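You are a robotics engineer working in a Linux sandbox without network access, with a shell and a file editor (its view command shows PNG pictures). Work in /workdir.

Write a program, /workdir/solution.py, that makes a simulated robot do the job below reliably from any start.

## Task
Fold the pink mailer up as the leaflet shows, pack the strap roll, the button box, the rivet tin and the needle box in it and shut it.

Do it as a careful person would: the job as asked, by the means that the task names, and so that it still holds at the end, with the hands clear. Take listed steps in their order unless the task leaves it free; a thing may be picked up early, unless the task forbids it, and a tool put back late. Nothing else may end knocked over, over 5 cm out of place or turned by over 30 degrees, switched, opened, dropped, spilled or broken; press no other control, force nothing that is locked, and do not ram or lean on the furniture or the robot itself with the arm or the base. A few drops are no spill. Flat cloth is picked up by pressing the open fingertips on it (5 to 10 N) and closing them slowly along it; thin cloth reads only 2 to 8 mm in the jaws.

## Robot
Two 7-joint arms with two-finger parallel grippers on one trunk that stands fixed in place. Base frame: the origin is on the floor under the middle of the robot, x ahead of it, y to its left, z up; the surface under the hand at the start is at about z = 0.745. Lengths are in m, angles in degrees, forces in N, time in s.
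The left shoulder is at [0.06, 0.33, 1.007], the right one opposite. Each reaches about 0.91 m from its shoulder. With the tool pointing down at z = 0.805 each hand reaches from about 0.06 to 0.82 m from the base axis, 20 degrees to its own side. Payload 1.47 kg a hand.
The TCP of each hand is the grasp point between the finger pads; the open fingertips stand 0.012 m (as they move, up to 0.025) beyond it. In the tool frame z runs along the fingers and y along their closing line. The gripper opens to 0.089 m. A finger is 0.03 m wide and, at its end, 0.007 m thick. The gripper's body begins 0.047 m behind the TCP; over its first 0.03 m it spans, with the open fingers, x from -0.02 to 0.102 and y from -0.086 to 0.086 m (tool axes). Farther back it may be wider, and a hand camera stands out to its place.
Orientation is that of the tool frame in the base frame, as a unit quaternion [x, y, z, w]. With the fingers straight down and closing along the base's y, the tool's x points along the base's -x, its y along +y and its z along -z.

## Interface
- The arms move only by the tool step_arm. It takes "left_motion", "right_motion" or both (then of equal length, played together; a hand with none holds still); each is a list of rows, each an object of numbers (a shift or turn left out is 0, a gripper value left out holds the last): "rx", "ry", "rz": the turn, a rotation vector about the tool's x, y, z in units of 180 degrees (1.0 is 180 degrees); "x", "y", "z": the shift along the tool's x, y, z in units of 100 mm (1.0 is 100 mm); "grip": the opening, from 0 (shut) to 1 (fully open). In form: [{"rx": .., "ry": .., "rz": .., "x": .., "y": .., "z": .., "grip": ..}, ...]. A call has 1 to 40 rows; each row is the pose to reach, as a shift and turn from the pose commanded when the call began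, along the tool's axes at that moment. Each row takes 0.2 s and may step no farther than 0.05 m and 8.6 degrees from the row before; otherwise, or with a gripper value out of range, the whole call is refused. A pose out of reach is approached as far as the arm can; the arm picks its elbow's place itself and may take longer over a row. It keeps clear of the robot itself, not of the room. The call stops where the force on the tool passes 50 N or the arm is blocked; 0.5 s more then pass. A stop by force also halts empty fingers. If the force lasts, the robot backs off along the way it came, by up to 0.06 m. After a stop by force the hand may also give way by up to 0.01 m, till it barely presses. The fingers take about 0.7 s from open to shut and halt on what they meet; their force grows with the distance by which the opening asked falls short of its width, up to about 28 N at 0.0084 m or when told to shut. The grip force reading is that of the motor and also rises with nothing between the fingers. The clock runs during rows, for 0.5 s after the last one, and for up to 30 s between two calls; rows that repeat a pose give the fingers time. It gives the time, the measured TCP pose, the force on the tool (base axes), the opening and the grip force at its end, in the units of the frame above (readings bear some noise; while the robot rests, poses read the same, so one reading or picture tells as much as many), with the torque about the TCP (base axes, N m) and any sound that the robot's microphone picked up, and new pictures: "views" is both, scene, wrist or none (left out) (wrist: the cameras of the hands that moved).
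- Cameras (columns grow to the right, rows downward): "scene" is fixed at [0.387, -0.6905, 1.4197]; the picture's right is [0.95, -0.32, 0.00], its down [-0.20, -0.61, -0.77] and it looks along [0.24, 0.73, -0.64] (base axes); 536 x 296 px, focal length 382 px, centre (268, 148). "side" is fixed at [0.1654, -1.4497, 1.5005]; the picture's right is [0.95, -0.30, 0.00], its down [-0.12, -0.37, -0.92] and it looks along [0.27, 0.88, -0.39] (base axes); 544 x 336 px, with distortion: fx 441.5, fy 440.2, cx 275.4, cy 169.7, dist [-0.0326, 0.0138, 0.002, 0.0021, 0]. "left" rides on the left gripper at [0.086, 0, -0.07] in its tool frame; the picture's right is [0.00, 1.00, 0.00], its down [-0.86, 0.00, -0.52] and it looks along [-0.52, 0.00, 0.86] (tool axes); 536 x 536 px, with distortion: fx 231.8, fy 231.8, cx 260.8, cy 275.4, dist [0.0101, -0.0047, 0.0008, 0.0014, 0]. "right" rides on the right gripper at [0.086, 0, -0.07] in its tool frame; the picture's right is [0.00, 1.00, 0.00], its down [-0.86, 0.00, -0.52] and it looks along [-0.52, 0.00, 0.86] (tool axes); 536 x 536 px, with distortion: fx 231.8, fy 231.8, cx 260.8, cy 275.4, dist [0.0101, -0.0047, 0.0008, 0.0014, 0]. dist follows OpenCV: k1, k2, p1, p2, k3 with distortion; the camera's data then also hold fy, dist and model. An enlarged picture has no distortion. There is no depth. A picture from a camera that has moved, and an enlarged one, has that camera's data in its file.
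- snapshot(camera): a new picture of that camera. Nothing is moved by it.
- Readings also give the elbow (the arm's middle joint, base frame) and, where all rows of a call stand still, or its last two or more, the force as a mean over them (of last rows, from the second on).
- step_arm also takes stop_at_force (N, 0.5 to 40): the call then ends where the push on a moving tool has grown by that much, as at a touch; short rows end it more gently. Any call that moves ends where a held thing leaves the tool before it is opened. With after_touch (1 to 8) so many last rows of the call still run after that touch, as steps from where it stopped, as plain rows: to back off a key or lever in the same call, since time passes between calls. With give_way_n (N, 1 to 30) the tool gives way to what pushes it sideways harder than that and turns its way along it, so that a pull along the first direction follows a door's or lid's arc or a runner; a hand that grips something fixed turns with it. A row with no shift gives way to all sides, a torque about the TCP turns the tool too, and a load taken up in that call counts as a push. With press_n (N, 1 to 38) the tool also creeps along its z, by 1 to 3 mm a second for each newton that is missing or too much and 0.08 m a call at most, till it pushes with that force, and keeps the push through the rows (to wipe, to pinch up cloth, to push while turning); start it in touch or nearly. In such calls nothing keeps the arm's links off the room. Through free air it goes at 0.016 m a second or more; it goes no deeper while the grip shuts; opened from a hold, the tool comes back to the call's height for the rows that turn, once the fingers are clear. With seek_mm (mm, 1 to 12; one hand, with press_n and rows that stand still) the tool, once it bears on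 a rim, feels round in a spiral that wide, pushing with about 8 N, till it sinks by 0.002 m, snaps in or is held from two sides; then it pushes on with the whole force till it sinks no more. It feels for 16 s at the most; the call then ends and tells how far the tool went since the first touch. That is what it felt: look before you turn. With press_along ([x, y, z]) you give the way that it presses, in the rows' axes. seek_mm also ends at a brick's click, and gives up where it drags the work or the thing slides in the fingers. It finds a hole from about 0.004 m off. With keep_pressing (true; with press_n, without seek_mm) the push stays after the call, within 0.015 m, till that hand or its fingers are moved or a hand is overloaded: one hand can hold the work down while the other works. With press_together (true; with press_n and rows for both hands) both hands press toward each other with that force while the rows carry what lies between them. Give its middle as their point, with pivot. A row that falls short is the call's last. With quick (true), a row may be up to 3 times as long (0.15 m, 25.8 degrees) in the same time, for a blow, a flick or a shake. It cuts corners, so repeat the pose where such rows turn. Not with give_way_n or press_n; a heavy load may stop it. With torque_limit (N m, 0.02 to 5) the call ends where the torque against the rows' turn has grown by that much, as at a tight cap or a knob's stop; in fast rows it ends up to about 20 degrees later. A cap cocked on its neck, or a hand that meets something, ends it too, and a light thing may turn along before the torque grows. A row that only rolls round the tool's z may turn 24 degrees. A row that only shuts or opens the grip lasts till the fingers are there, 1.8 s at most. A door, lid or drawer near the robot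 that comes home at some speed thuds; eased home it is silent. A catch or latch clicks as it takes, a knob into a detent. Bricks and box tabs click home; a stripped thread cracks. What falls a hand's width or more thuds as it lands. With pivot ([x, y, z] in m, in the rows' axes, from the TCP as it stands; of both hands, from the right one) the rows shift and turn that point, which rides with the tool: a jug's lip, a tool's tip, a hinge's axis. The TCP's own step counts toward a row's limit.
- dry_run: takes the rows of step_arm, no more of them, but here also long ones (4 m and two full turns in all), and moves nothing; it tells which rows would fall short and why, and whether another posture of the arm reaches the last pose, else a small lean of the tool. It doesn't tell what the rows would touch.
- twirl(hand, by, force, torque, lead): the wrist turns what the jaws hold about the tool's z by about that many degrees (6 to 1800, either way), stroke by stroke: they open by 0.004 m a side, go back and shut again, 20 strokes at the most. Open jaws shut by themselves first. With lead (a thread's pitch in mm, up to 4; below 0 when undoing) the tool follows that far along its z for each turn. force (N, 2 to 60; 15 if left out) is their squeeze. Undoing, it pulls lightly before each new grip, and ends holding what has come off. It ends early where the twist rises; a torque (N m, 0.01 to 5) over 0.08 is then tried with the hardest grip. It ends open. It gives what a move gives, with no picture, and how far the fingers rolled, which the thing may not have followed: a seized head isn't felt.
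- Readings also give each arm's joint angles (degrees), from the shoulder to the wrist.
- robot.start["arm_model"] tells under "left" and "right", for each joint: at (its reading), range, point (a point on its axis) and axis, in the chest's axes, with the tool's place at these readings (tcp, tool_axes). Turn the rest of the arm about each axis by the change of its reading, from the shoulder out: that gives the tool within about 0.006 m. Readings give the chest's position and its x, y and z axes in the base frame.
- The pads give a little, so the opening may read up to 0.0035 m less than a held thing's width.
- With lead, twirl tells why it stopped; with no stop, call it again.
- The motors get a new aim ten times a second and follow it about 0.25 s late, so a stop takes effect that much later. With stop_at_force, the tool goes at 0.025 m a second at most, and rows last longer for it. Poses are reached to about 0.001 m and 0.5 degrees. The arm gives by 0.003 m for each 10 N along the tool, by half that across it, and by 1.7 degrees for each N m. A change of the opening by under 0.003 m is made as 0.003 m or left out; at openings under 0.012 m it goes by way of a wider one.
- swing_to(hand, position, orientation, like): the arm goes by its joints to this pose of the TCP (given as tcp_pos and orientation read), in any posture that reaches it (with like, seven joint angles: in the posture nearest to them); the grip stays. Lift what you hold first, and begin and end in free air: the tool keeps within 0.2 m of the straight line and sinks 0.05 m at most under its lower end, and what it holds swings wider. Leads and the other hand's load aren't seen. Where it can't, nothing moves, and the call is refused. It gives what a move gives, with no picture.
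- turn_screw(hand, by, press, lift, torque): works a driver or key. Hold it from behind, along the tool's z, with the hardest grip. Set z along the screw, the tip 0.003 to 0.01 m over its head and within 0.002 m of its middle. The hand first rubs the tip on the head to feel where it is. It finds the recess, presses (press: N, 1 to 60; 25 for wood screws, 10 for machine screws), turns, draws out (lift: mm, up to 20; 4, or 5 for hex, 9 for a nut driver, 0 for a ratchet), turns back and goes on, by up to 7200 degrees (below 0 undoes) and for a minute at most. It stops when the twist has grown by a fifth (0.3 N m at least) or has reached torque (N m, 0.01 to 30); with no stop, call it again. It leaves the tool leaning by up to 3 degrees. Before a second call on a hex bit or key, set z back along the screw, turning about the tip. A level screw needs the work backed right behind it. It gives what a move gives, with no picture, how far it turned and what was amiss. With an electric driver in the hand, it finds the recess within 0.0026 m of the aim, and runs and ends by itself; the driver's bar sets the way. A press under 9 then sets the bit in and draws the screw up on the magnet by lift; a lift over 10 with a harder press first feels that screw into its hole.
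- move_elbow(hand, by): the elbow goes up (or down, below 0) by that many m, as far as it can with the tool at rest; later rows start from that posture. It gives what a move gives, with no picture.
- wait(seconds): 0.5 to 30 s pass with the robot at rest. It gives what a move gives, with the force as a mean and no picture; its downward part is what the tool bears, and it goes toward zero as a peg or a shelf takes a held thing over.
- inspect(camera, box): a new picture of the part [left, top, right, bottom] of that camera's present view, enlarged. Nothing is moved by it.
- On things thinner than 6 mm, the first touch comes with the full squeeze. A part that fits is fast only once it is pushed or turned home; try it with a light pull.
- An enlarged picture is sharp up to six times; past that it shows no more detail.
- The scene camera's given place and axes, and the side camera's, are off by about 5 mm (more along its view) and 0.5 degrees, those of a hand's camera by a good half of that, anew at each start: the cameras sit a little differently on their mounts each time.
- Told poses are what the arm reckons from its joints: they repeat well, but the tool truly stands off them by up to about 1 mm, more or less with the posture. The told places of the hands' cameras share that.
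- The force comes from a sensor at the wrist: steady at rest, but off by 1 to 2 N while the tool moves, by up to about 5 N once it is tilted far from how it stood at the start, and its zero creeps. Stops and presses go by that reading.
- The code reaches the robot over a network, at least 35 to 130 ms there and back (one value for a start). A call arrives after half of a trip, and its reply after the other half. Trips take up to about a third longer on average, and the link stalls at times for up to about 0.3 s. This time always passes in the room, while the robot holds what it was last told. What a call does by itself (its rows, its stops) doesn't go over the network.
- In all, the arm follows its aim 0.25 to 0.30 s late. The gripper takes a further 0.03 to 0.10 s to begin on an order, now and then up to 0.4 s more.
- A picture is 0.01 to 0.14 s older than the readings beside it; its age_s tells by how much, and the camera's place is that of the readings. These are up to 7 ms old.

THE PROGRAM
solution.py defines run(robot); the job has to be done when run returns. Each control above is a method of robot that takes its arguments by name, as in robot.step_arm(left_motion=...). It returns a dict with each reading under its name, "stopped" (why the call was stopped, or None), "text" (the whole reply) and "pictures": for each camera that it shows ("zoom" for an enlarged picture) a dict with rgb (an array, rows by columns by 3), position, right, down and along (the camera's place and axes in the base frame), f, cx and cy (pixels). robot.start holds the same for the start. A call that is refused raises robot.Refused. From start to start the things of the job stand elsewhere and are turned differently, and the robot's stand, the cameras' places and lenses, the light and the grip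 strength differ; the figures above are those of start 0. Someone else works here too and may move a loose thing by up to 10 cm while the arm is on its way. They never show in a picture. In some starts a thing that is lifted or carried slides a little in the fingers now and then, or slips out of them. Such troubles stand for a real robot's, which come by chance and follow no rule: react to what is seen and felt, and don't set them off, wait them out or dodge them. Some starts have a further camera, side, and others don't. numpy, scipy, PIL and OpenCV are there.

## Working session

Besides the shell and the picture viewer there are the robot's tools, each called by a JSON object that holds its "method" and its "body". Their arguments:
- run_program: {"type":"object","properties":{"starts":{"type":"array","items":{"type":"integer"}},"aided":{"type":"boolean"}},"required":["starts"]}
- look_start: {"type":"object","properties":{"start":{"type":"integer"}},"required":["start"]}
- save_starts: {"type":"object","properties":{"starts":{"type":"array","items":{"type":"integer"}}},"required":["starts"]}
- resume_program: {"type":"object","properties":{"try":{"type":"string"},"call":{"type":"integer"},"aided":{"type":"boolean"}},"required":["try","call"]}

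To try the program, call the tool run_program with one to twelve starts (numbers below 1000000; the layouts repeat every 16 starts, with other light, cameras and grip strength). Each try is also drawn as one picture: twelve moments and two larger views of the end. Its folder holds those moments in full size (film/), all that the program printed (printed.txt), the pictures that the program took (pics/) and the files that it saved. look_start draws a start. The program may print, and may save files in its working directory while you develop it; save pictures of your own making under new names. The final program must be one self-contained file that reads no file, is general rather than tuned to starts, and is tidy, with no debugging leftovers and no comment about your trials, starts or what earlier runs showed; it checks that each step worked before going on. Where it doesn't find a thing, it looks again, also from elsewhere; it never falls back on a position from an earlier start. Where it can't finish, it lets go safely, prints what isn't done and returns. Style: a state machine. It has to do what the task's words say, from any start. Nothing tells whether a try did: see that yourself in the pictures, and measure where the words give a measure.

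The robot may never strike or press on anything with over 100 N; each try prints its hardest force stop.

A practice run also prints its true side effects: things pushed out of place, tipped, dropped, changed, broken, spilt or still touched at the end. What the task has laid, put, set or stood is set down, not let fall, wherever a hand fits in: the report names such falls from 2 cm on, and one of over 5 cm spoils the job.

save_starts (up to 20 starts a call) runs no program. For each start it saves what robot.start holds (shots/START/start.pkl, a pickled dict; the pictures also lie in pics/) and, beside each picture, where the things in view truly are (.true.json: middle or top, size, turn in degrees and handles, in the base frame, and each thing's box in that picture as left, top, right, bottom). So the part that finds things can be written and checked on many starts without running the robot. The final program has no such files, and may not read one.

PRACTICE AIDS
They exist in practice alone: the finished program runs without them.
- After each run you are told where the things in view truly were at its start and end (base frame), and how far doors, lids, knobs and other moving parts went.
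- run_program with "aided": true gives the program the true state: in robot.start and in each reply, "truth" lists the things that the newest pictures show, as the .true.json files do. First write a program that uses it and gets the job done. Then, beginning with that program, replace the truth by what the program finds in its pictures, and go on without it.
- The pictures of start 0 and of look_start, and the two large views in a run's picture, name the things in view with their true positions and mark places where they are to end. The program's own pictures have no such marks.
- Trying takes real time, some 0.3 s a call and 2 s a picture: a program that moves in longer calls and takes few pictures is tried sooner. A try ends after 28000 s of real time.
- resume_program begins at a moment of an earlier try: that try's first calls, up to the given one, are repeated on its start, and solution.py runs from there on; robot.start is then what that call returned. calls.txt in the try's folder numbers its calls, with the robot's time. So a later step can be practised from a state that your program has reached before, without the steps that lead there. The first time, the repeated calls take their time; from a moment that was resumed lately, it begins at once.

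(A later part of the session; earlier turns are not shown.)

```bash
cd /workdir; cat dev/job1.py
```

```text
# ---------------------------------------------------------------- hand poses
# All are written for the left hand; s is +1 for it and -1 for the right, e is -1 at the front wall and +1 at the back.

WALLS = {-1: "front", 1: "back"}


def leaning(lean=0, tilt=0, roll=0):
    """Fingers down, with the wrist leant outwards and tilted towards the robot, after a roll of the camera inwards."""
    return turn("y", -tilt) @ turn("x", -lean) @ turn("z", roll) @ DOWN


def floor_presser(box, s, z):
    return box.pose(s, [42, -9, z + 3.3], leaning(28, roll=180), 0)


def wall_lifter(box, s, wall, gap=0, rise=0):
    """The near pad of the open jaws against the front wall's edge."""
    v, lean, width = (np.interp(wall, [45, 88], ends) for ends in ([28, 45], [0, 25], [76, 30]))
    return box.pose(s, [-61.5 - 62.5 * cos(wall) - CARD / 2 * sin(wall) - gap, v, 62.5 * sin(wall) + rise], leaning(lean, 3.5, 90), width, 1)


def wall_grip(box, s, wall=88, width=0, reach=35):
    """Jaws from above on the front wall."""
    return box.pose(s, [-61.5 - reach * cos(wall), 45, CARD / 2 + reach * sin(wall)], leaning(25, 90 - wall, 90), width)


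def ear_grip(box, s, wall, ear, width=0, under=True):
    """Jaws slantwise on the corner of the back wall's ear; when open, the lower pad lies against it."""
    up_wall, off_wall = np.array([cos(wall), 0, sin(wall)]), np.array([-sin(wall), 0, cos(wall)])
    outward = np.array([0, 1.0, 0])
    along, normal = cos(ear) * outward + sin(ear) * off_wall, cos(ear) * off_wall - sin(ear) * outward
    z = -(cos(35) * along + sin(35) * up_wall)
    R = np.column_stack([np.cross(normal, z), normal, z])
    offset = max(width - CARD, 0) / 2 if under else 0
    return box.pose(s, np.array([61.5, 95, CARD / 2]) + 34 * (up_wall + along) + offset * normal, R, width)


def wall_folder(box, s, wall, width=0):
    """The grip that swings the back wall; the ear is bent so that the hand stays clear of table and card."""
    return ear_grip(box, s, wall, np.interp(wall, [0, 30, 90, 145], [50, 35, 10, -22]), width)


def ear_pusher(box, s, e, wall, ear, gap=0):
    """Shut fingers, reaching in from the side under the lid's wing, against the outside of an ear."""
    R = turn("z", np.interp(ear, [40, 150], [0, 30 if e > 0 else 0])) @ leaning(58, 0, 180)
    normal, along = np.array([e * cos(ear), sin(ear), 0]), np.array([-e * sin(ear), cos(ear), 0])
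    off = np.abs(normal @ R[:, :2]) @ [15, 7] + CARD / 2 + gap
    hinge = np.array([e * (62.5 + 27 * cos(wall)), 95, 27])
    return box.pose(s, hinge + np.interp(ear, [0, 90, 168], [32, 36, 38 if e > 0 else 31]) * along + off * normal, R, 0)


def wing_pusher(box, s, wall, gap=0, v=112):
    """Shut fingers, reaching in from the side, against the back of the upright lid's wing."""
    return box.pose(s, [61.5 + 142 * cos(wall) + 17 + gap, v, 142 * sin(wall)], leaning(58, 0, 180), 0)


def corner_feeler(box, s, gap):
    """Shut fingers with the back of the inner tip against the crease between the front wall and its ear."""
    return box.pose(s, [-68, 103.4 + gap, 36], leaning(12, 12, 180), 0)


def side_chain(outer, top, inner, reach):
    """Place (v, z) on the outside of a side flap, that far along its inner wall."""
    way = lambda a: np.array([cos(a), sin(a)])
    return [98, CARD / 2] + 63 * way(outer) + 7 * way(outer + top) + reach * way(outer + top + inner) + CARD / 2 * way(outer + top + inner - 90)


def side_finger(box, s, v, z, lean, width):
    """The inner pad's end at (v, z), near the front wall; the higher it works, the more it tilts its camera off the lid."""
    tilt = np.interp(v, [140, 190], [12, 0])
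    return box.pose(s, [-31, v, z + 15 * sin(tilt)], leaning(lean, tilt, 180), width, 1)


def side_scoop(box, s, edge, lean, depth, width=0):
    """The back of the inner finger under the side flap's edge, with its tip that much beyond it."""
    v, z = edge - depth * np.array([sin(lean), cos(lean)]) + (7 + depth / 8) * np.array([cos(lean), -sin(lean)])
    return side_finger(box, s, v, z, lean, width)


def side_roller(box, s, outer, top, inner, reach, lean=20, width=52):
    """The inner fingertip on the outside of the inner wall: first its back corner touches, then its pad."""
    back = np.interp(outer + top + inner + lean, [165, 185], [7, 0])
    return side_finger(box, s, *side_chain(outer, top, inner, reach) + back * np.array([cos(lean), -sin(lean)]), lean, width)


def side_lifter(box, s, outer):
    """The scoop under the edge of a side flap that stands at this angle."""
    return side_scoop(box, s, side_chain(outer, 7, 7, 60), np.interp(outer, [20, 60], [35, 22]), 26, np.interp(outer, [25, 60], [0, 52]))


def side_rise(box, s, start):
    return [side_lifter(box, s, a) for a in span(start, 58, 5)] + [side_roller(box, s, a, 8, 8, 36) for a in (62, 66, 70, 74, 78, 82, 86, 90)]


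def side_presser(box, s, z):
    """Shut fingers over the top of a rolled side wall."""
    return box.pose(s, [-31, 94.5, z + 3], leaning(0, 12, 180), 0)


def item_grip(item, spot, s, rise=0, gap=None):
    """Jaws round an item that stands at this spot, with the fingertips just clear of the ground; shut on it if no gap is given."""
    R = leaning(item.lean * s * np.sign(item.place[1]), item.tilt, item.roll)
    z = 2.5 + np.abs(R[2, :2]) @ [15, item.width / 2 + 7] + rise
    pose = spot.pose(s, [0, 0, z], R, min(item.width + (gap or 0), JAW))
    return Pose(pose.p, pose.R, 0) if gap is None else pose


def lid_chain(lid, tuck, along_lid, along_tuck=None):
    """Point on the outside of the lid, or of its tuck flap, and the outward normal there."""
    way = lambda a: np.array([-sin(a), 0, cos(a)])
    normal = way(lid - 90 if along_tuck is None else lid + tuck - 90)
    return [62.3, 0, 64.5] + along_lid * way(lid) + (along_tuck or 0) * way(lid + tuck) + CARD / 2 * normal, normal


def wing_folder(box, s, wing, gap=0):
    """Jaws from the side: the near fingertip sweeps the wing round while the far finger backs the upright lid."""
    R = leaning(70, 0, 90)
    way, normal = np.array([-sin(wing), cos(wing), 0]), np.array([cos(wing), sin(wing), 0])
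    reach, give = np.interp(wing, [110, 155], [45, 35]), np.interp(wing, [0, 20, 105, 135], [0, 5, 5, 0])
    tip = [63.5, 87, 113] + reach * way + (np.abs(normal @ R[:, :2]) @ [15, 3.5] + CARD / 2 + gap - give) * normal + [3.5, 0, 0]
    return box.pose(s, tip, R, max(65 + np.interp(wing, [95, 125], [6, 0]) - tip[0], 14 if wing < 90 else 0), 1)


def tuck_grip(box, s, lid, tuck, width=0, v=58):
    """Level jaws from the side on the tuck flap, with the camera towards its crease."""
    point, normal = lid_chain(lid, tuck, 120, 28)
    R = np.column_stack([np.cross(normal, [0, -1, 0]), normal, [0, -1, 0]])
    return box.pose(s, point - CARD / 2 * normal + [0, v, 0], R, width)


def box_backer(box, s, gap=0):
    """Shut fingers behind the middle of the back wall."""
    return box.pose(s, [74.5 + gap, 5, 40], leaning(35, -25, 180), 0)


def tuck_driver(box, s, lid, tuck, tilt=0, width=80, gap=0):
    """Open jaws astride the lid's front crease, with the near fingertip on the outside of the tuck flap."""
    point, normal = lid_chain(lid, tuck, 120, 31)
    R = leaning(0, tilt, 90)
    return box.pose(s, point + gap * normal - np.interp(lid + tuck - tilt, [80, 100], [7, 0]) * R[:, 1], R, width, 1)


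def lid_presser(box, s, lid, reach, tilt, width, gap=0):
    """The same jaws with the far fingertip on top of the lid."""
    point, normal = lid_chain(lid, 0, reach)
    return box.pose(s, point + gap * normal, leaning(0, tilt, 90), width, -1)


def roll_of(s, pose):
    """How far the camera is rolled inwards, within the range that the wrist can turn through."""
    return (np.degrees(np.arctan2(-s * pose.R[1, 0], -pose.R[0, 0])) + 60) % 360 - 60


def unwound(s, start, goal):
    """Poses from one downward pose to another that roll the way the wrist can."""
    rolls = [roll_of(s, pose) for pose in (start, goal)]
    a, b = [Pose(pose.p, turn("z", -s * roll) @ pose.R, pose.width) for pose, roll in zip((start, goal), rolls)]
    steps = [(t, a.toward(b, t)) for t in span(0, 1, 1 / (1 + abs(rolls[1] - rolls[0]) // 60))]
    return [Pose(pose.p, turn("z", s * np.interp(t, [0, 1], rolls)) @ pose.R, pose.width) for t, pose in steps]


def upright(pose):
    """The nearest orientation with the fingers straight down."""
    axis = np.cross(pose.R[:, 2], -UP)
    return Rotation.from_rotvec(axis / (np.linalg.norm(axis) + 1e-9) * np.arccos(np.clip(-pose.R[2, 2], -1, 1))).as_matrix() @ pose.R
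```

```bash
cd /workdir; sed -n 1,420p dev/job2.py
```

```text
# ---------------------------------------------------------------- the job

STEPS = {"survey": "finding the flat mailer", "front_wall": "raising the front wall", "place": "creasing the front wall",
         "back_wall": "raising the back wall", "ears": "turning the ears in", "sides": "rolling the side walls over",
         "pack": "packing", "check_contents": "checking the contents", "wings": "folding the lid's wings",
         "tuck": "folding the tuck flap", "shut": "shutting the lid"}
TRIES = 4


class Job:
    """Each state is a method that returns the name of the next one, or raises Trouble."""

    def __init__(self, robot):
        self.robot, self.rig = robot, Rig(robot)
        self.model, self.tables = {}, {}            # the mailer and the cameras as last seen; the table's colour in each camera
        self.loose, self.doubtful = [], []          # creases fitted at every look, and those that a step has just worked on
        self.goal, self.worker = None, 1            # where to fold, and the hand that does the one-sided steps
        self.holder, self.held = None, None         # the hand on the front wall, and where it holds the mailer
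        self.rolled, self.winged = [], []           # the sides whose walls and wings are done
        self.spots, self.packed = {}, []            # where the items were last seen, and which of them are in
        self.item, self.taken = None, None          # the item at hand, and where it was picked up
        self.pending, self.troubles = None, []

    @property
    def box(self):
        return Frame(self.model["x"], self.model["y"], self.model["yaw"])

    # ---- looking

    def view(self, s, hide=()):
        hand = HANDS[s]
        picture = self.robot.snapshot(camera=hand)["pictures"][hand]
        other = arm_balls(self.rig.measured(-s), 1000 * self.rig.read(-s, "elbow")) + list(hide)
        view = View(hand, picture, self.rig.measured(s), self.tables.get(hand), other).mount(self.model)
        self.tables[hand] = view.table
        return view

    def look(self, *sides):
        """Brings the model up to date; searches about if the mailer is not where or how it was expected."""
        things = [(self.box.point([*ITEMS[name].place, 12]), max(ITEMS[name].size) / 2 + 6) for name in self.packed]
        things += [(self.rig.aim[self.rig.carrier].p - 25 * UP, 45)] if self.rig.carrier else []
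        views, place = [self.view(s, things) for s in sides], ["x", "y", "yaw"]

        def refined(guess):
            return fit(views, fit(views, guess, place, (8, 4)), place + self.loose, (6, 4, 3, 2, 1.5))
        model = refined(self.model)
        if self.doubtful:
            other = refined(scan(views, self.model, self.doubtful))
            self.say("doubt %s %.0f %.0f" % ([(n, round(model[n]), round(other[n])) for n in self.doubtful], cost(views, model), cost(views, other)))  # dbg
            model = other if cost(views, other) < .8 * cost(views, model) else model
        if mismatch(views, model) > .12:
            guesses = [{**self.model, "x": self.model["x"] + dx, "y": self.model["y"] + dy} for dx in (-70, 0, 70) for dy in (-70, 0, 70)]
            guesses = [fit(views, guess, place, (24, 24, 16, 16, 8, 8)) for guess in guesses]
            other = refined(min(guesses, key=lambda guess: mismatch(views, guess)))
            model = other if mismatch(views, other) < .7 * mismatch(views, model) else model
        self.seen(views, model)  # dbg
        if mismatch(views, model) > .25:
            raise Trouble("the mailer does not look as it should")
        self.model, self.doubtful = model, []
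        return views

    def expect(self, angles):
        """Notes the angles at which creases should end; the next look tests them."""
        self.model.update(angles)
        self.loose += [name for name in angles if name not in self.loose]
        self.doubtful += [name for name in angles if name not in self.doubtful]

    def fix(self, angles):
        """Notes the angles of creases that can't move any more."""
        self.model.update(angles)
        self.loose = [name for name in self.loose if name not in angles]
        self.doubtful = [name for name in self.doubtful if name not in angles]

    def inside(self, spot):
        return spot is not None and np.all(np.abs(self.box.local(spot.origin)[:2]) < [60, 88])

    # ---- getting about

    def hover(self, s, u, v, z, width, roll):
        return self.box.pose(s, [u, v, z], leaning(roll=roll), width)

    def lookout(self, s):
        return self.hover(s, -55, 175, 135, 40, 165)

    def aside(self, s):
        return self.box.pose(s, [-20, 215, 110], leaning(45, 0, 180), 0)

    def gate(self, s, pose):
        """This pose, moved to the free space beside the box through which a hand passes between box and tray."""
        return Pose(self.box.point([-50, 235, 135], s), pose.R, pose.width)

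    def fly(self, s, *poses):
        """A brisk move through downward poses."""
        self.rig.travel({s: [step for a, b in zip((self.rig.aim[s], *poses), poses) for step in unwound(s, a, b)]})

    def park(self, s):
        """Brings a hand to its lookout, round the lid."""
        if np.linalg.norm(self.rig.aim[s].p - self.lookout(s).p) > 15:
            self.fly(s, self.gate(s, self.rig.aim[s]), self.gate(s, self.lookout(s)), self.lookout(s))

    def spread(self, x, y, z):
        """Both hands look down from either side of a place, with the arms in an easy posture."""
        poses = {s: Frame(x, y, 0).pose(s, [0, 150, z], leaning(roll=15), JAW) for s in HANDS}
        for s in sorted(HANDS, key=lambda s: -s * y):
            self.rig.swing(s, poses[s].shifted([0, 60 * s, 50]))
        self.rig.travel({s: [pose] * 2 for s, pose in poses.items()})

    # ---- holding the mailer

    def pinched(self, s):
        """Whether there is one layer of card between the pads."""
        return 1.5 < self.rig.measured(s).width < 5.5

    def hold(self, s, lookout=None):
        """One hand pinches the front wall from above, while the other watches from its lookout."""
        rig, lookout = self.rig, lookout or self.lookout(-s)
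        if self.holder == s and self.pinched(s):
            rig.travel({-s: [lookout] * 2})
        else:
            self.release()
            above = wall_grip(self.box, s, 88, 40, 110)
            rig.travel({s: [self.hover(s, -70, 180, 140, 40, 90), above, above], -s: [lookout]})
            self.look(-s)
            wall = self.model["front"]
            rig.go(s, wall_grip(self.box, s, wall, 40, 85), wall_grip(self.box, s, wall, 40))
            self.pinch_front(s, wall)
        self.look(-s)

    def pinch_front(self, s, wall):
        self.rig.go(s, *[wall_grip(self.box, s, wall, width) for width in (22, 12, 0, 0)])
        if not self.pinched(s):
            raise Trouble("the front wall is not between the pads")
        self.holder, self.held = s, self.box
        self.model["front"] = 88
        self.rig.go(s, wall_grip(self.held, s))

    def release(self):
        """Eases the front wall to where it stands by itself, and lets go of it."""
        s, self.holder = self.holder, None
        if s:
            rest = self.model["front"] = 88 if self.rolled else 80
            self.rig.go(s, *[wall_grip(self.held, s, rest, width) for width in (0, 34, 34)], wall_grip(self.held, s, rest, 34, 110))

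    # ---- finding the blank and raising its front wall

    def survey(self):
        for x in (None, 460, 560, 380):
            if x:
                self.spread(x, 0, 280)
            self.tables = {}
            views = [self.view(s) for s in HANDS]
            found = find_blank(views)
            if found:
                break
        else:
            raise Trouble("the flat mailer is not in sight")
        self.model = fit(views, found, ["x", "y", "yaw"], (8, 4, 4))
        self.spread(self.model["x"] + 25, self.model["y"], 200)
        steady = self.look(*HANDS)
        views += steady
        for roll in (90, 165):
            before = self.box.origin
            self.rig.travel({s: [self.hover(s, -55, 175, 135, 40, roll)] * 2 for s in HANDS})
            views += self.look(*HANDS)
            steady = views[-2:] + (steady if np.linalg.norm(self.box.origin - before) < 15 else [])
        for hand in HANDS.values():
            self.model = calibrate([view for view in steady if view.hand == hand], self.model)
        self.seen(steady[:2], self.model)  # dbg
        self.say("mounts " + str([round(float(self.model[h + " " + n]), 1) for h in HANDS.values() for n in MOUNT]))  # dbg
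        views = [view.mount(self.model) for view in views]
        self.spots = {name: find_item(views, item)[0] for name, item in ITEMS.items()}
        edge = find_table_edge(views)
        self.goal = work_place(self.model, edge, find_tray_rims(views, edge))
        self.say("goal %s %s" % (self.goal.origin, edge))  # dbg
        self.worker = 1 if self.goal.origin[1] > 45 else -1
        self.expect({"front": 0})
        return "front_wall"

    def front_wall(self):
        """Raises the front wall while the other hand holds the floor down, and takes it in the jaws."""
        rig, s = self.rig, -self.worker
        if self.model["front"] > 60:
            return "place"
        rig.travel({-s: [floor_presser(self.box, -s, 110)] * 2, s: [self.hover(s, -100, 110, 130, 76, 70)]})
        self.look(s)
        rig.move({s: [wall_lifter(self.box, s, 0, 8, rise) for rise in (70, 30, 6)], -s: [floor_presser(self.box, -s, z) for z in (80, 40, 9)]})
        level = self.feel_table(s)
        self.press_floor(-s)
        for lifts in range(5):
            if self.model["front"] > 14:
                break
            if lifts:
                rig.go(s, *[wall_lifter(self.box, s, 0, 8, rise) for rise in (30, 6, level)])
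            self.lift_edge(s, level)
            self.look(s)
        box, wall = self.box, self.model["front"]
        if wall <= 14:
            raise Trouble("the front wall keeps slipping off the finger")

        def lifter(angle, gap=0):
            return wall_lifter(box, s, angle, gap, -np.interp(angle, [wall, wall + 15, 88], [min(16, 62.5 * sin(wall) - 3), 16, 26]))
        self.expect({"front": 88})
        rig.go(s, wall_lifter(box, s, wall, 9, 25), lifter(wall, 9), lifter(wall), *map(lifter, span(wall, 88, 6)))
        self.pinch_front(s, 88)
        rig.go(-s, rig.aim[-s].shifted(12 * UP), rig.aim[-s].shifted(90 * UP - 60 * s * box.R[:, 1]))
        self.look(-s)
        return "place"

    def feel_table(self, s):
        """Sets the near fingertip on the table before the front wall's edge; tells how much higher than reckoned that is."""
        rig = self.rig
        idle = rig.force(s)[2]
        for depth in (2, 3.5, 5):
            rig.go(s, *[wall_lifter(self.box, s, 0, 8, -depth)] * 2, step=3)
            if rig.force(s)[2] - idle > 1.5:
                break
        level = rig.measured(s).p[2] - wall_lifter(self.box, s, 0).p[2]
        self.say("level %.1f" % level)  # dbg
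        if level > 1.6:
            raise Trouble("the finger did not reach the table beside the front wall")
        rig.go(s, wall_lifter(self.box, s, 0, 8, level))
        return level

    def press_floor(self, s):
        """One hand presses the floor down with shut fingers, and draws it towards the robot so that a push from there won't shift it."""
        rig, wanted = self.rig, self.box.R @ [5.5, 0, 27]
        if not rig.go(s, floor_presser(self.box, s, -4), step=3, stop_at_force=3):
            raise Trouble("the floor was not felt")
        for give in (.5, .4, .4, .4):
            missing = wanted - rig.force(s)
            if np.linalg.norm(missing) > 1.5:
                rig.go(s, rig.aim[s].shifted(-give * missing - .2 * missing[2] * self.box.R[:, 0]), step=3)

    def lift_edge(self, s, level):
        """Presses a pad on the cut edge of the front wall and carries that edge up by friction, so that the crease begins to set."""
        rig, box, wall = self.rig, self.box, 0
        inward, sideways = box.R[:, 0], box.R[:, 1]
        rig.press(s, inward, 11.5, [wall_lifter(box, s, 0, gap, level) for gap in (4, *[2] * 8)])
        self.say("edge " + str(((rig.aim[s].p - wall_lifter(box, s, 0).p) @ box.R).round(1)) + str((rig.force(s) @ box.R).round(1)))  # dbg
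        if -rig.force(s) @ inward < 5:
            raise Trouble("the front wall's edge was not felt")
        self.expect({"front": 15})
        for angles in ([1, 3, 5, 7.5, 10], [12.5, 15, 17.5, 20, 23, 26], [30, 34, 38, 42, 46, 50]):
            if np.linalg.norm(rig.force(s)) > 3:
                drift = .5 * (rig.force(s) @ sideways) * sideways
                offset = rig.aim[s].p + drift - wall_lifter(box, s, wall).p
                middle, wall = (wall + angles[-1]) / 2, angles[-1]
                rig.press(s, cos(middle) * inward - sin(middle) * UP, 11.5, [wall_lifter(box, s, a).shifted(offset) for a in angles])
        rig.go(s, rig.aim[s].shifted(-45 * inward), self.hover(s, -100, 70, 110, 76, 90))

    def place(self):
        """Draws the blank by its front wall to where it is to be folded, and bends that wall far past upright."""
        rig, s = self.rig, -self.worker
        self.hold(s, self.hover(-s, 40, 200, 150, 0, 170))
        rig.move({s: [wall_grip(self.goal, s)], -s: [self.goal.pose(-s, [40, 230, 150], leaning(roll=170), 40)]}, step=20, swing=5)
        self.held = self.goal
        self.model.update(x=self.goal.origin[0], y=self.goal.origin[1], yaw=self.goal.yaw)
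        rig.go(s, *[wall_grip(self.held, s, a) for a in span(88, 134, 6)], slack=12)
        rig.wait(4)
        rig.go(s, *[wall_grip(self.held, s, a) for a in span(134, 88, 8)])
        if not self.pinched(s):
            raise Trouble("the front wall slipped out of the jaws")
        return "back_wall"

    # ---- the back wall and the ears

    def back_wall(self):
        """Takes a back ear in the jaws and folds the wall far past upright by it."""
        rig, s = self.rig, self.worker
        if self.model.get("back", 0) > 72:
            return "ears"
        self.hold(-s, self.hover(s, 40, 170, 120, 40, 160))
        box, wall = self.box, max(self.model.get("back", 0), 0)
        self.take_ear(s, wall)
        self.expect({"back": 88, **{f"{hand} {end} ear": 0 for hand in HANDS.values() for end in WALLS.values()}})
        rig.go(s, *[wall_folder(box, s, a) for a in span(wall, max(wall + 6, 60), 6)])
        self.release()
        rig.travel({-s: [self.hover(-s, -60, 260, 150, 40, 90), self.hover(-s, -55, 270, 150, 40, 165)]})
        rig.unwind(-s)
        rig.go(s, *[wall_folder(box, s, a) for a in span(max(wall + 6, 60), 149, 6)], slack=12)
        self.say("over " + str(rig.read(s, "joint angles")))  # dbg
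        rig.wait(25)
        rig.go(s, *[ear_grip(box, s, a, np.interp(a, [88, 116, 145], [0, -2, -22])) for a in span(149, 92, 7)], ear_grip(box, s, 92, 0, 30, under=False))
        rig.go(s, rig.aim[s].shifted(-70 * rig.aim[s].R[:, 2]))
        rig.travel({s: [rig.aim[s].shifted(box.R @ [0, 50 * s, 10]), self.hover(s, -55, 250, 150, 40, 165)]})
        rig.unwind(s)
        rig.travel({hand: [self.lookout(hand)] for hand in HANDS})
        self.look(*HANDS)
        if self.model["back"] <= 72:
            raise Trouble("the back wall is not up")
        return "ears"

    def take_ear(self, s, wall):
        """Slips a finger under the back ear; while that lies flat, the holder tips the blank to lift it off the table."""
        rig, box = self.rig, self.box
        outward, under = box.R @ [0, s, 0], box.R @ [sin(wall), 0, -cos(wall)]
        fork, tip = wall_folder(box, s, wall, 56), 1 if wall < 15 else 0

        def holder(share):
            return wall_grip(self.held, -s, np.interp(share * tip, [0, .5, 1], [88, 64, 55])).shifted(38 * share * tip * UP)
        rig.move({s: [fork.shifted(55 * outward + 40 * UP), fork.shifted(52 * outward + 11 * under)], -s: [holder(1)]})
        rig.go(s, fork.shifted(14 * outward + 11 * under), step=12)
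        rig.move({s: [fork.shifted(5 * outward + 3 * under), fork], -s: [holder(.5), holder(0)]}, step=8, swing=5)
        rig.go(s, *[wall_folder(box, s, wall, width) for width in (43, 30, 20, 13, 0, 0)])
        if not self.pinched(s):
            raise Trouble("the ear is not between the pads")

    def open_ears(self, s):
        return [e for e in (1, -1) if self.model.get(f"{HANDS[s]} {WALLS[e]} ear", 0) < 70]

    def ears(self):
        for s in (self.worker, -self.worker):
            ends = self.open_ears(s)
            if ends:
                self.hold(-s)
                self.rig.travel({s: [self.aside(s)]})
                for e in ends:
                    self.turn_ear(s, e)
                self.rig.travel({s: [self.aside(s), self.lookout(s)]})
                self.look(s, -s)
                if self.open_ears(s):
                    raise Trouble("an ear is not turned in")
        return "sides"

    def turn_ear(self, s, e):
        """Pushes an ear almost flat on to its wall, so that it stays square."""
        box, rig, wall = self.box, self.rig, self.model[WALLS[e]]
        name = f"{HANDS[s]} {WALLS[e]} ear"
        begin = min(self.model.get(name, 0), 70)
        ready = ear_pusher(box, s, e, wall, begin, 14)
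        rig.travel({s: [ready.shifted(box.R @ [0, 48 * s, 25])]})
        self.expect({name: 88})
        rig.go(s, ready, *[ear_pusher(box, s, e, wall, a) for a in span(begin, 168, 14)])
        rig.wait(1)
        rig.go(s, *[ear_pusher(box, s, e, wall, a) for a in span(168, 90, 20)], ear_pusher(box, s, e, wall, 90, 70).shifted(25 * UP))

    # ---- the side walls

    def sides(self):
        for s in (-self.worker, self.worker):
            if s not in self.rolled:
                self.hold(-s)
                self.feel_corner(s)
                self.raise_side(s)
                if not self.rolled:
                    self.right_back_wall(s)
                self.roll_side(s)
                self.seat_tabs(s)
                self.rolled.append(s)
                self.fix({f"{HANDS[s]} {name}": 90 for name in ("outer", "top", "inner", "front ear", "back ear")})
                self.rig.go(s, side_presser(self.box, s, 100), self.lookout(s))
                self.look(s, -s)
        self.release()
        return "pack"

    def feel_corner(self, s):
        """Finds the box's side by touch, since rolling a wall over needs more precision than the pictures give."""
        rig, box = self.rig, self.box
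        outward = box.R @ [0, s, 0]
        rig.travel({s: [corner_feeler(box, s, 30).shifted(45 * UP), corner_feeler(box, s, 12)]})
        if not rig.go(s, corner_feeler(box, s, -12), step=1.2, stop_at_force=3):
            raise Trouble("the box's corner was not felt")
        error = (rig.measured(s).p - corner_feeler(box, s, 0).p + .15 * rig.force(s)) @ outward
        self.say("FELT %.1f -> y %.1f" % (error, (box.origin + error * outward)[1]))  # dbg
        self.model["x"], self.model["y"] = (box.origin + error * outward)[:2]
        rig.go(s, corner_feeler(self.box, s, 15), corner_feeler(self.box, s, 40).shifted(45 * UP))

    def raise_side(self, s):
        """The holder tips the box up so that a finger gets under the side flap and stands it up."""
        rig, box = self.rig, self.box
        edge, hoisted = np.array([228, 43]), wall_grip(self.held, -s).shifted(55 * UP)
        rig.move({s: [side_scoop(box, s, edge + [8, 45], 35, 0), side_scoop(box, s, edge + [16, -19], 35, 0)], -s: [hoisted]})
        self.say("hoisted", 1)  # dbg
        rig.go(s, side_scoop(box, s, edge, 35, 24), step=12)
        self.say("scooped", 1)  # dbg
        self.expect({f"{HANDS[s]} {name}": angle for name, angle in (("outer", 48), ("top", 0), ("inner", 0))})
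        rise = side_rise(box, s, 8)
        rig.move({s: rise + rise[-1:] * 4 + rise[:2:-2] + [side_lifter(box, s, 20)], -s: [hoisted.shifted(-55 * t * UP) for t in span(0, 1, .2)]})

    def right_back_wall(self, s):
        """Turning the ears in leaves the back wall leaning out; a light push on the lid stands it up again."""
        box, wall = self.box, min(self.model["back"], 72) - 2
        self.rig.travel({s: [side_scoop(box, s, [225, 110], 35, 0), wing_pusher(box, s, wall, 16, 190)]})
        self.rig.go(s, wing_pusher(box, s, wall, 16), *[wing_pusher(box, s, a) for a in (*span(wall, 101, 4), 101, 101, 97, 93, 89, 85)],
                    wing_pusher(box, s, 85, 6, 190))
        self.say("righted",1)  # dbg
        self.model["back"] = 86

    def roll_side(self, s):
        """Rolls the flap over the ears: the upper crease is bent first, by a push close to it."""
        rig, box = self.rig, self.box
        rig.travel({s: [side_scoop(box, s, [225, 110], 35, 0), side_lifter(box, s, 20)]})
        rig.go(s, *side_rise(box, s, 20))
        bends = ((16, 12, 34), (28, 12, 28), (42, 12, 22), (56, 12, 18), (70, 14, 18), (84, 16, 18), (100, 18, 18), (104, 22, 18),
                 (96, 34, 24, 18, 52), (92, 44, 32, 14, 46), (90, 54, 40, 8, 40), (90, 64, 47, 2, 32))
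        rig.go(s, *[side_roller(box, s, 90, *bend) for bend in bends], step=8)
        self.say("rolled")  # dbg

    def seat_tabs(self, s):
        """Squeezes the double wall low down and drags its inner side to the floor, then presses on its top, till the tabs click."""
        rig, box, clicks = self.rig, self.box, self.rig.clicks
        for _ in range(5):
            rig.go(s, *[side_finger(box, s, 99.5 - width, 15, 0, width) for width in (26, 22, 18, 14)], *[side_finger(box, s, 94.5, 15, 0, 0)] * 3)
            self.say("squeezed w %.1f" % rig.measured(s).width)  # dbg
            if rig.measured(s).width > 13:
                rig.go(s, *[side_finger(box, s, 75, z, 0, 28) for z in (8, 8, 15)])
                continue
            rig.go(s, side_finger(box, s, 94.5, 5, 0, 0), step=1.5)
            self.say("dragged")  # dbg
            rig.go(s, *[side_finger(box, s, 78, z, 0, 34) for z in (14, 85)], *[side_presser(box, s, z) for z in (85, 85, 70, 65, 62)])
            rig.press(s, -UP, 27, [side_presser(box, s, 62)] * 8)
            self.say("pressed")  # dbg
            if rig.clicks > clicks:
                return
            rig.go(s, side_presser(box, s, 85), *[side_finger(box, s, 60, z, 0, 46) for z in (85, 85, 25)])
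        raise Trouble("the tabs of a side wall do not click in")

    # ---- packing
```

```bash
cd /workdir; sed -n 420,700p dev/job2.py
```

```text
    # ---- packing

    def pack(self):
        self.item = next((name for name in ITEMS if name not in self.packed), None)
        return "fetch" if self.item else "check_contents"

    def peek(self):
        """A picture of the inside of the box."""
        s = self.worker
        for hand in HANDS:
            self.park(hand)
        self.fly(s, self.hover(s, -40, 150, 140, 0, 90), self.hover(s, -15, 60, 140, 0, 90))
        view = self.view(s)
        self.fly(s, self.hover(s, -40, 150, 140, 0, 90), self.lookout(s))
        return view

    def search(self, name):
        """Looks for an item from several places over both sides of the table, then in the box."""
        for u, v, roll in ((60, 300, 45), (-60, 230, 90), (160, 330, 100), (-40, 260, 0)):
            for s in HANDS:
                self.fly(s, self.gate(s, self.rig.aim[s]), self.hover(s, u, v, 200, JAW, roll))
            spot, error = find_item([self.view(s) for s in HANDS], ITEMS[name])
            if error < 4.5:
                return spot
        return find_item([self.peek()], ITEMS[name], TABLE + CARD)[0]

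    def fetch(self):
        """Comes down on an item, looking again on the way, and lifts it."""
        rig, name, item = self.rig, self.item, ITEMS[self.item]
        spot = self.spots.pop(name, None) or self.search(name)
        if not spot:
            raise Trouble(f"the {name} is not in sight")
        if self.inside(spot):
            self.packed.append(name)
            return "pack"
        s = 1 if self.box.local(spot.origin)[1] > 0 else -1
        self.park(-s)
        route = [self.gate(s, rig.aim[s])] if self.box.local(rig.aim[s].p, s)[1] < 230 else []
        for rise in (120, 55, 55, 55):
            yaw = s * 40 if item.round else s * ((s * spot.yaw + item.roll - 20) % 180 + 20 - item.roll)
            aimed = Frame(*spot.origin[:2], yaw, TRAY)
            self.fly(s, *route, item_grip(item, aimed, s, rise, 20))
            spot, error = find_item([self.view(s)], item)
            self.say("item %s %s e %.1f" % (name, spot and (spot.origin.round(1), round(spot.yaw)), error) + str([t["centre"] for t in rig.reply.get("truth", []) if t["name"] == name]))  # dbg
            if not spot:
                raise Trouble(f"the {name} is no longer where it was")
            route = []
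            if np.linalg.norm(spot.origin - aimed.origin) > 25:
                route = [rig.aim[s].shifted((120 - rise) * UP)]
            elif rise < 120 and error < 3:
                break
        spot = self.taken = Frame(*spot.origin[:2], yaw if item.round else yaw + (spot.yaw - yaw + 90) % 180 - 90, TRAY)
        rig.go(s, item_grip(item, spot, s, 24, 20))
        if rig.go(s, item_grip(item, spot, s, 0, 20), step=5, stop_at_force=5) and rig.aim[s].p[2] > item_grip(item, spot, s, 5, 20).p[2]:
            raise Trouble(f"a finger came down on something beside the {name}")
        rig.go(s, *[item_grip(item, spot, s, 0, gap) for gap in (13, 7, 2, None, None)])
        rig.carrier = s
        self.check_grip()
        rig.go(s, item_grip(item, spot, s, 105))
        self.check_grip()
        return "stow"

    def gripped(self):
        return -7 < self.rig.measured(self.rig.carrier).width - ITEMS[self.item].width < 4

    def check_grip(self):
        if not self.gripped():
            raise Trouble(f"the {self.item} is not in the jaws")

    def stow(self):
        """Carries the item round the lid and sets it down on the floor by touch, a little aside if it meets a neighbour."""
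        rig, s, item = self.rig, self.rig.carrier, ITEMS[self.item]

        def spot(du=0, dv=0):
            return Frame(*self.box.point([item.place[0] + du, item.place[1] + dv, 0])[:2], self.box.yaw, TABLE + CARD)
        back = min(12 - item.place[0], 0)
        self.fly(s, self.gate(s, item_grip(item, spot(), s)))
        self.check_grip()
        self.look(-s)
        rig.go(s, item_grip(item, spot(back - 10), s, 100), item_grip(item, spot(back), s, 72))
        if rig.go(s, item_grip(item, spot(back), s, 42), item_grip(item, spot(), s, 26), step=5, stop_at_force=7):
            raise Trouble(f"the {self.item} caught on the way into the box")
        for shift in ((0, 0), (-5, 0), (5, 0), (0, -6), (0, 6), (0, 0)):
            rise = self.lower(spot(*shift))
            if rise < 10:
                break
        self.check_grip()
        self.packed.append(self.item)
        self.let_down(spot(*shift), rise)
        rig.go(s, item_grip(item, spot(back - 10), s, 110, 8))
        self.fly(s, self.gate(s, rig.aim[s]))
        return "pack"

    def lower(self, spot):
        """Lowers the item in the jaws till it touches; tells how high above the spot that is."""
        rig, s, item = self.rig, self.rig.carrier, ITEMS[self.item]
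        rig.go(s, item_grip(item, spot, s, 26))
        rig.go(s, item_grip(item, spot, s, -4), step=4, stop_at_force=3)
        self.say("set down %.1f w %.1f" % (rig.measured(s).p[2] - item_grip(item, spot, s).p[2], rig.measured(s).width))  # dbg
        return max(rig.measured(s).p[2] - item_grip(item, spot, s).p[2], 0)

    def let_down(self, spot, rise):
        """Opens the jaws from an item that stands on something, and lifts them off it."""
        s, item, self.rig.carrier = self.rig.carrier, ITEMS[self.item], None
        self.rig.go(s, *[item_grip(item, spot, s, rise, gap) for gap in (None, 0, 4, 8, 8)], item_grip(item, spot, s, rise + 30, 8))

    def check_contents(self):
        """An item that doesn't show in the box is fetched again if it shows anywhere else."""
        view = self.peek()
        for name, item in ITEMS.items():
            spot, error = find_item([view], item, TABLE + CARD)  # dbg
            self.say("in box %s %s %.1f" % (name, spot and self.box.local(spot.origin).round(1), error) + str([self.box.local(1000 * np.array(t["centre"])).round() for t in self.rig.reply.get("truth", []) if t["name"] == name]))  # dbg
            if not self.inside(find_item([view], item, TABLE + CARD)[0]):
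                spot = self.spots[name] = self.search(name)
                if spot and not self.inside(spot):
                    self.packed.remove(name)
                    raise Trouble(f"the {name} is not in the box")
        for s in HANDS:
            self.park(s)
        self.look(*HANDS)
        return "wings"

    # ---- the lid

    def wings(self):
        """Folds each wing of the lid almost flat on to it, so that it stays square."""
        rig = self.rig
        for s in (self.worker, -self.worker):
            if s not in self.winged:
                self.hold(-s)
                box, name = self.box, HANDS[s] + " wing"
                ready = wing_folder(box, s, 0, 14)
                rig.travel({s: [self.hover(s, -20, 215, 140, 14, 100), ready.shifted(box.R @ [0, 60 * s, 10])]})
                self.expect({name: 93})
                rig.move({s: [ready, *[wing_folder(box, s, a) for a in (*span(0, 90, 10), *span(90, 168, 8))]],
                          -s: [wall_grip(self.held, -s).shifted(-2 * UP)]})
                rig.wait(3)
                self.say("wing over w %.1f" % rig.measured(s).width)  # dbg
                rig.go(s, *[wing_folder(box, s, a, 6) for a in span(168, 90, 13)], wing_folder(box, s, 90, 70))
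                rig.travel({s: [self.hover(s, -20, 215, 140, 40, 100), self.lookout(s)]})
                self.look(s, -s)
                if self.model[name] < 80:
                    raise Trouble("a wing is not folded")
                self.winged.append(s)
                self.fix({name: 93})
        return "tuck"

    def tuck(self):
        """Pinches the tuck flap from the side and rolls it forwards, which creases both it and the lid."""
        rig, s = self.rig, self.worker
        self.release()
        rig.travel({-s: [self.lookout(-s)]})
        self.look(s, -s)
        box, start = self.box, np.array([self.model.get("lid", 0), self.model.get("tuck", 0)])
        bent, rest = np.array([55, 85]), np.array([32, 48])
        rig.travel({s: [self.hover(s, -20, 215, 170, 40, 220), tuck_grip(box, s, *start, 40, 150)]})
        rig.go(s, *[tuck_grip(box, s, *start, width) for width in (40, 22, 12, 0, 0)])
        if not self.pinched(s):
            raise Trouble("the tuck flap is not between the pads")
        self.expect(dict(zip(("lid", "tuck"), rest)))
        rig.go(s, *[tuck_grip(box, s, *start + t * (bent - start)) for t in span(0, 1, .05)])
        rig.wait(3)
        rig.go(s, *[tuck_grip(box, s, *bent + t * (rest - bent)) for t in span(0, 1, .125)], *[tuck_grip(box, s, *rest, 24, v) for v in (58, 58, 150)])
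        rig.travel({s: [self.hover(s, -20, 215, 170, 40, 180), self.lookout(s)]})
        self.look(s, -s)
        if self.model["tuck"] < 25:
            raise Trouble("the tuck flap is not creased")
        return "shut"

    def shut(self):
        """One hand backs the box while the other bends the tuck flap in behind the front wall and presses the lid down."""
        rig, s = self.rig, self.worker
        box, lid, tuck = Frame(*self.box.point([-3, 0, 0])[:2], self.box.yaw), self.model["lid"], self.model["tuck"]
        if lid < 66:
            approach = [tuck_driver(box, s, lid, tuck, gap=gap) for gap in (38, 25, 15, 8, 2)]
            steps = ((40, 52), (48, 56), (53, 70), (55, 88), (57, 109, 3, 74), (63, 111, 10, 62), (70, 107, 20, 50))
            drive = [tuck_driver(box, s, max(angle, min(lid, 55)), *step, gap=-3) for angle, *step in steps]
        else:
            approach, drive = [lid_presser(box, s, lid, 80, 20, 54, gap) for gap in (60, 30, 15, 8, 4)], []
        drive += [lid_presser(box, s, *step) for step in ((75, 80, 20, 54), (80, 85, 16, 58), (86, 88, 13, 58), (95, 90, 13, 58)) if step[0] > lid]
        behind = box_backer(box, -s, 28).shifted(box.R @ [0, -50 * s, 50])
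        rig.travel({-s: [self.hover(-s, 60, 200, 130, 0, 180), behind], s: [self.hover(s, -40, 175, 215, 80, 120), approach[0]]})
        rig.move({-s: [box_backer(box, -s, gap) for gap in (16, 9, 4, 0)], s: approach[1:]})
        self.expect({"lid": 90, "tuck": 90})
        if rig.go(s, *drive, step=4, stop_at_force=22):
            raise Trouble("something is in the lid's way")
        self.say("pressed lid")  # dbg
        rig.wait(10)
        rig.move({s: [lid_presser(box, s, 90, 90, 13, 58, gap) for gap in (5, 15, 80)], -s: [behind]})
        rig.travel({hand: [self.lookout(hand)] for hand in HANDS})
        rig.wait(3)
        self.look(*HANDS)
        if self.model["lid"] < 84:
            raise Trouble("the lid does not stay shut")
        rig.travel({hand: [self.hover(hand, -70, 230, 200, 40, 165)] for hand in HANDS})
        print("The mailer is folded, packed and shut.")
        return "done"

    # ---- setbacks

    def setback(self, state):
        """The state that follows a trouble: each step, and the packing of each item, is tried a few times."""
        if state != "recover":
            self.pending = state if state in STEPS and state != "check_contents" else "pack"
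        self.troubles.append((self.pending, self.item))
        if self.troubles.count(self.troubles[-1]) >= TRIES:
            return "give_up"
        return "survey" if self.pending == "survey" else "recover"

    def recover(self):
        """Lets go of everything and looks afresh."""
        self.let_go()
        self.rig.travel({s: [self.lookout(s)] for s in HANDS})
        self.doubtful = list(self.loose)
        self.look(*HANDS)
        return self.pending

    def let_go(self):
        """Puts back what is carried and draws both hands clear, the holder last."""
        rig = self.rig
        if rig.carrier and self.gripped():
            s, item = rig.carrier, ITEMS[self.item]
            if self.box.local(rig.aim[s].p, s)[1] < 235:
                rig.go(s, rig.aim[s].shifted(self.box.R @ [-12, 0, max(TABLE + 125 - rig.aim[s].p[2], 0)]))
                self.fly(s, self.gate(s, rig.aim[s]))
            self.fly(s, item_grip(item, self.taken, s, 105))
            self.let_down(self.taken, self.lower(self.taken))
            self.spots[self.item] = self.taken
        rig.carrier = None
        for s in sorted(HANDS, key=lambda s: s == self.holder):
            if s == self.holder:
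                self.release()
            self.withdraw(s)

    def withdraw(self, s):
        """Opens a little, backs off along the fingers and goes to free air beside the box."""
        rig, now, free = self.rig, self.rig.measured(s), self.hover(s, -55, 260, 180, 40, 110)
        rig.resync(s)
        opened = now.shifted(0, min(now.width + 12, JAW) if now.width > 1.5 else 0)
        away = np.clip(TABLE + 200 - now.p[2], 0, 75) if now.R[2, 2] < -.5 else 75
        rig.go(s, opened, opened, opened.shifted(-away * now.R[:, 2]), slack=np.inf)
        rig.go(s, Pose(free.p, upright(now), opened.width), slack=np.inf)
        rig.swing(s, free)

    def give_up(self):
        try:
            if self.goal:
                self.let_go()
        except (Trouble, self.robot.Refused) as trouble:
            print(f"The hands could not be drawn clear: {trouble}")
        left = list(STEPS)[list(STEPS).index(self.pending):]
        unpacked = ", ".join(name for name in ITEMS if name not in self.packed)
        print("Not done: " + "; ".join(f"packing the {unpacked}" if step == "pack" and unpacked else STEPS[step] for step in left) + ".")
        return "done"


def run(robot):
    job, state = Job(robot), "survey"
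    while state != "done":
        try:
            state = getattr(job, state)()
        except (Trouble, robot.Refused) as trouble:
            print(f"{state}: {trouble}")
            state = job.setback(state)
```

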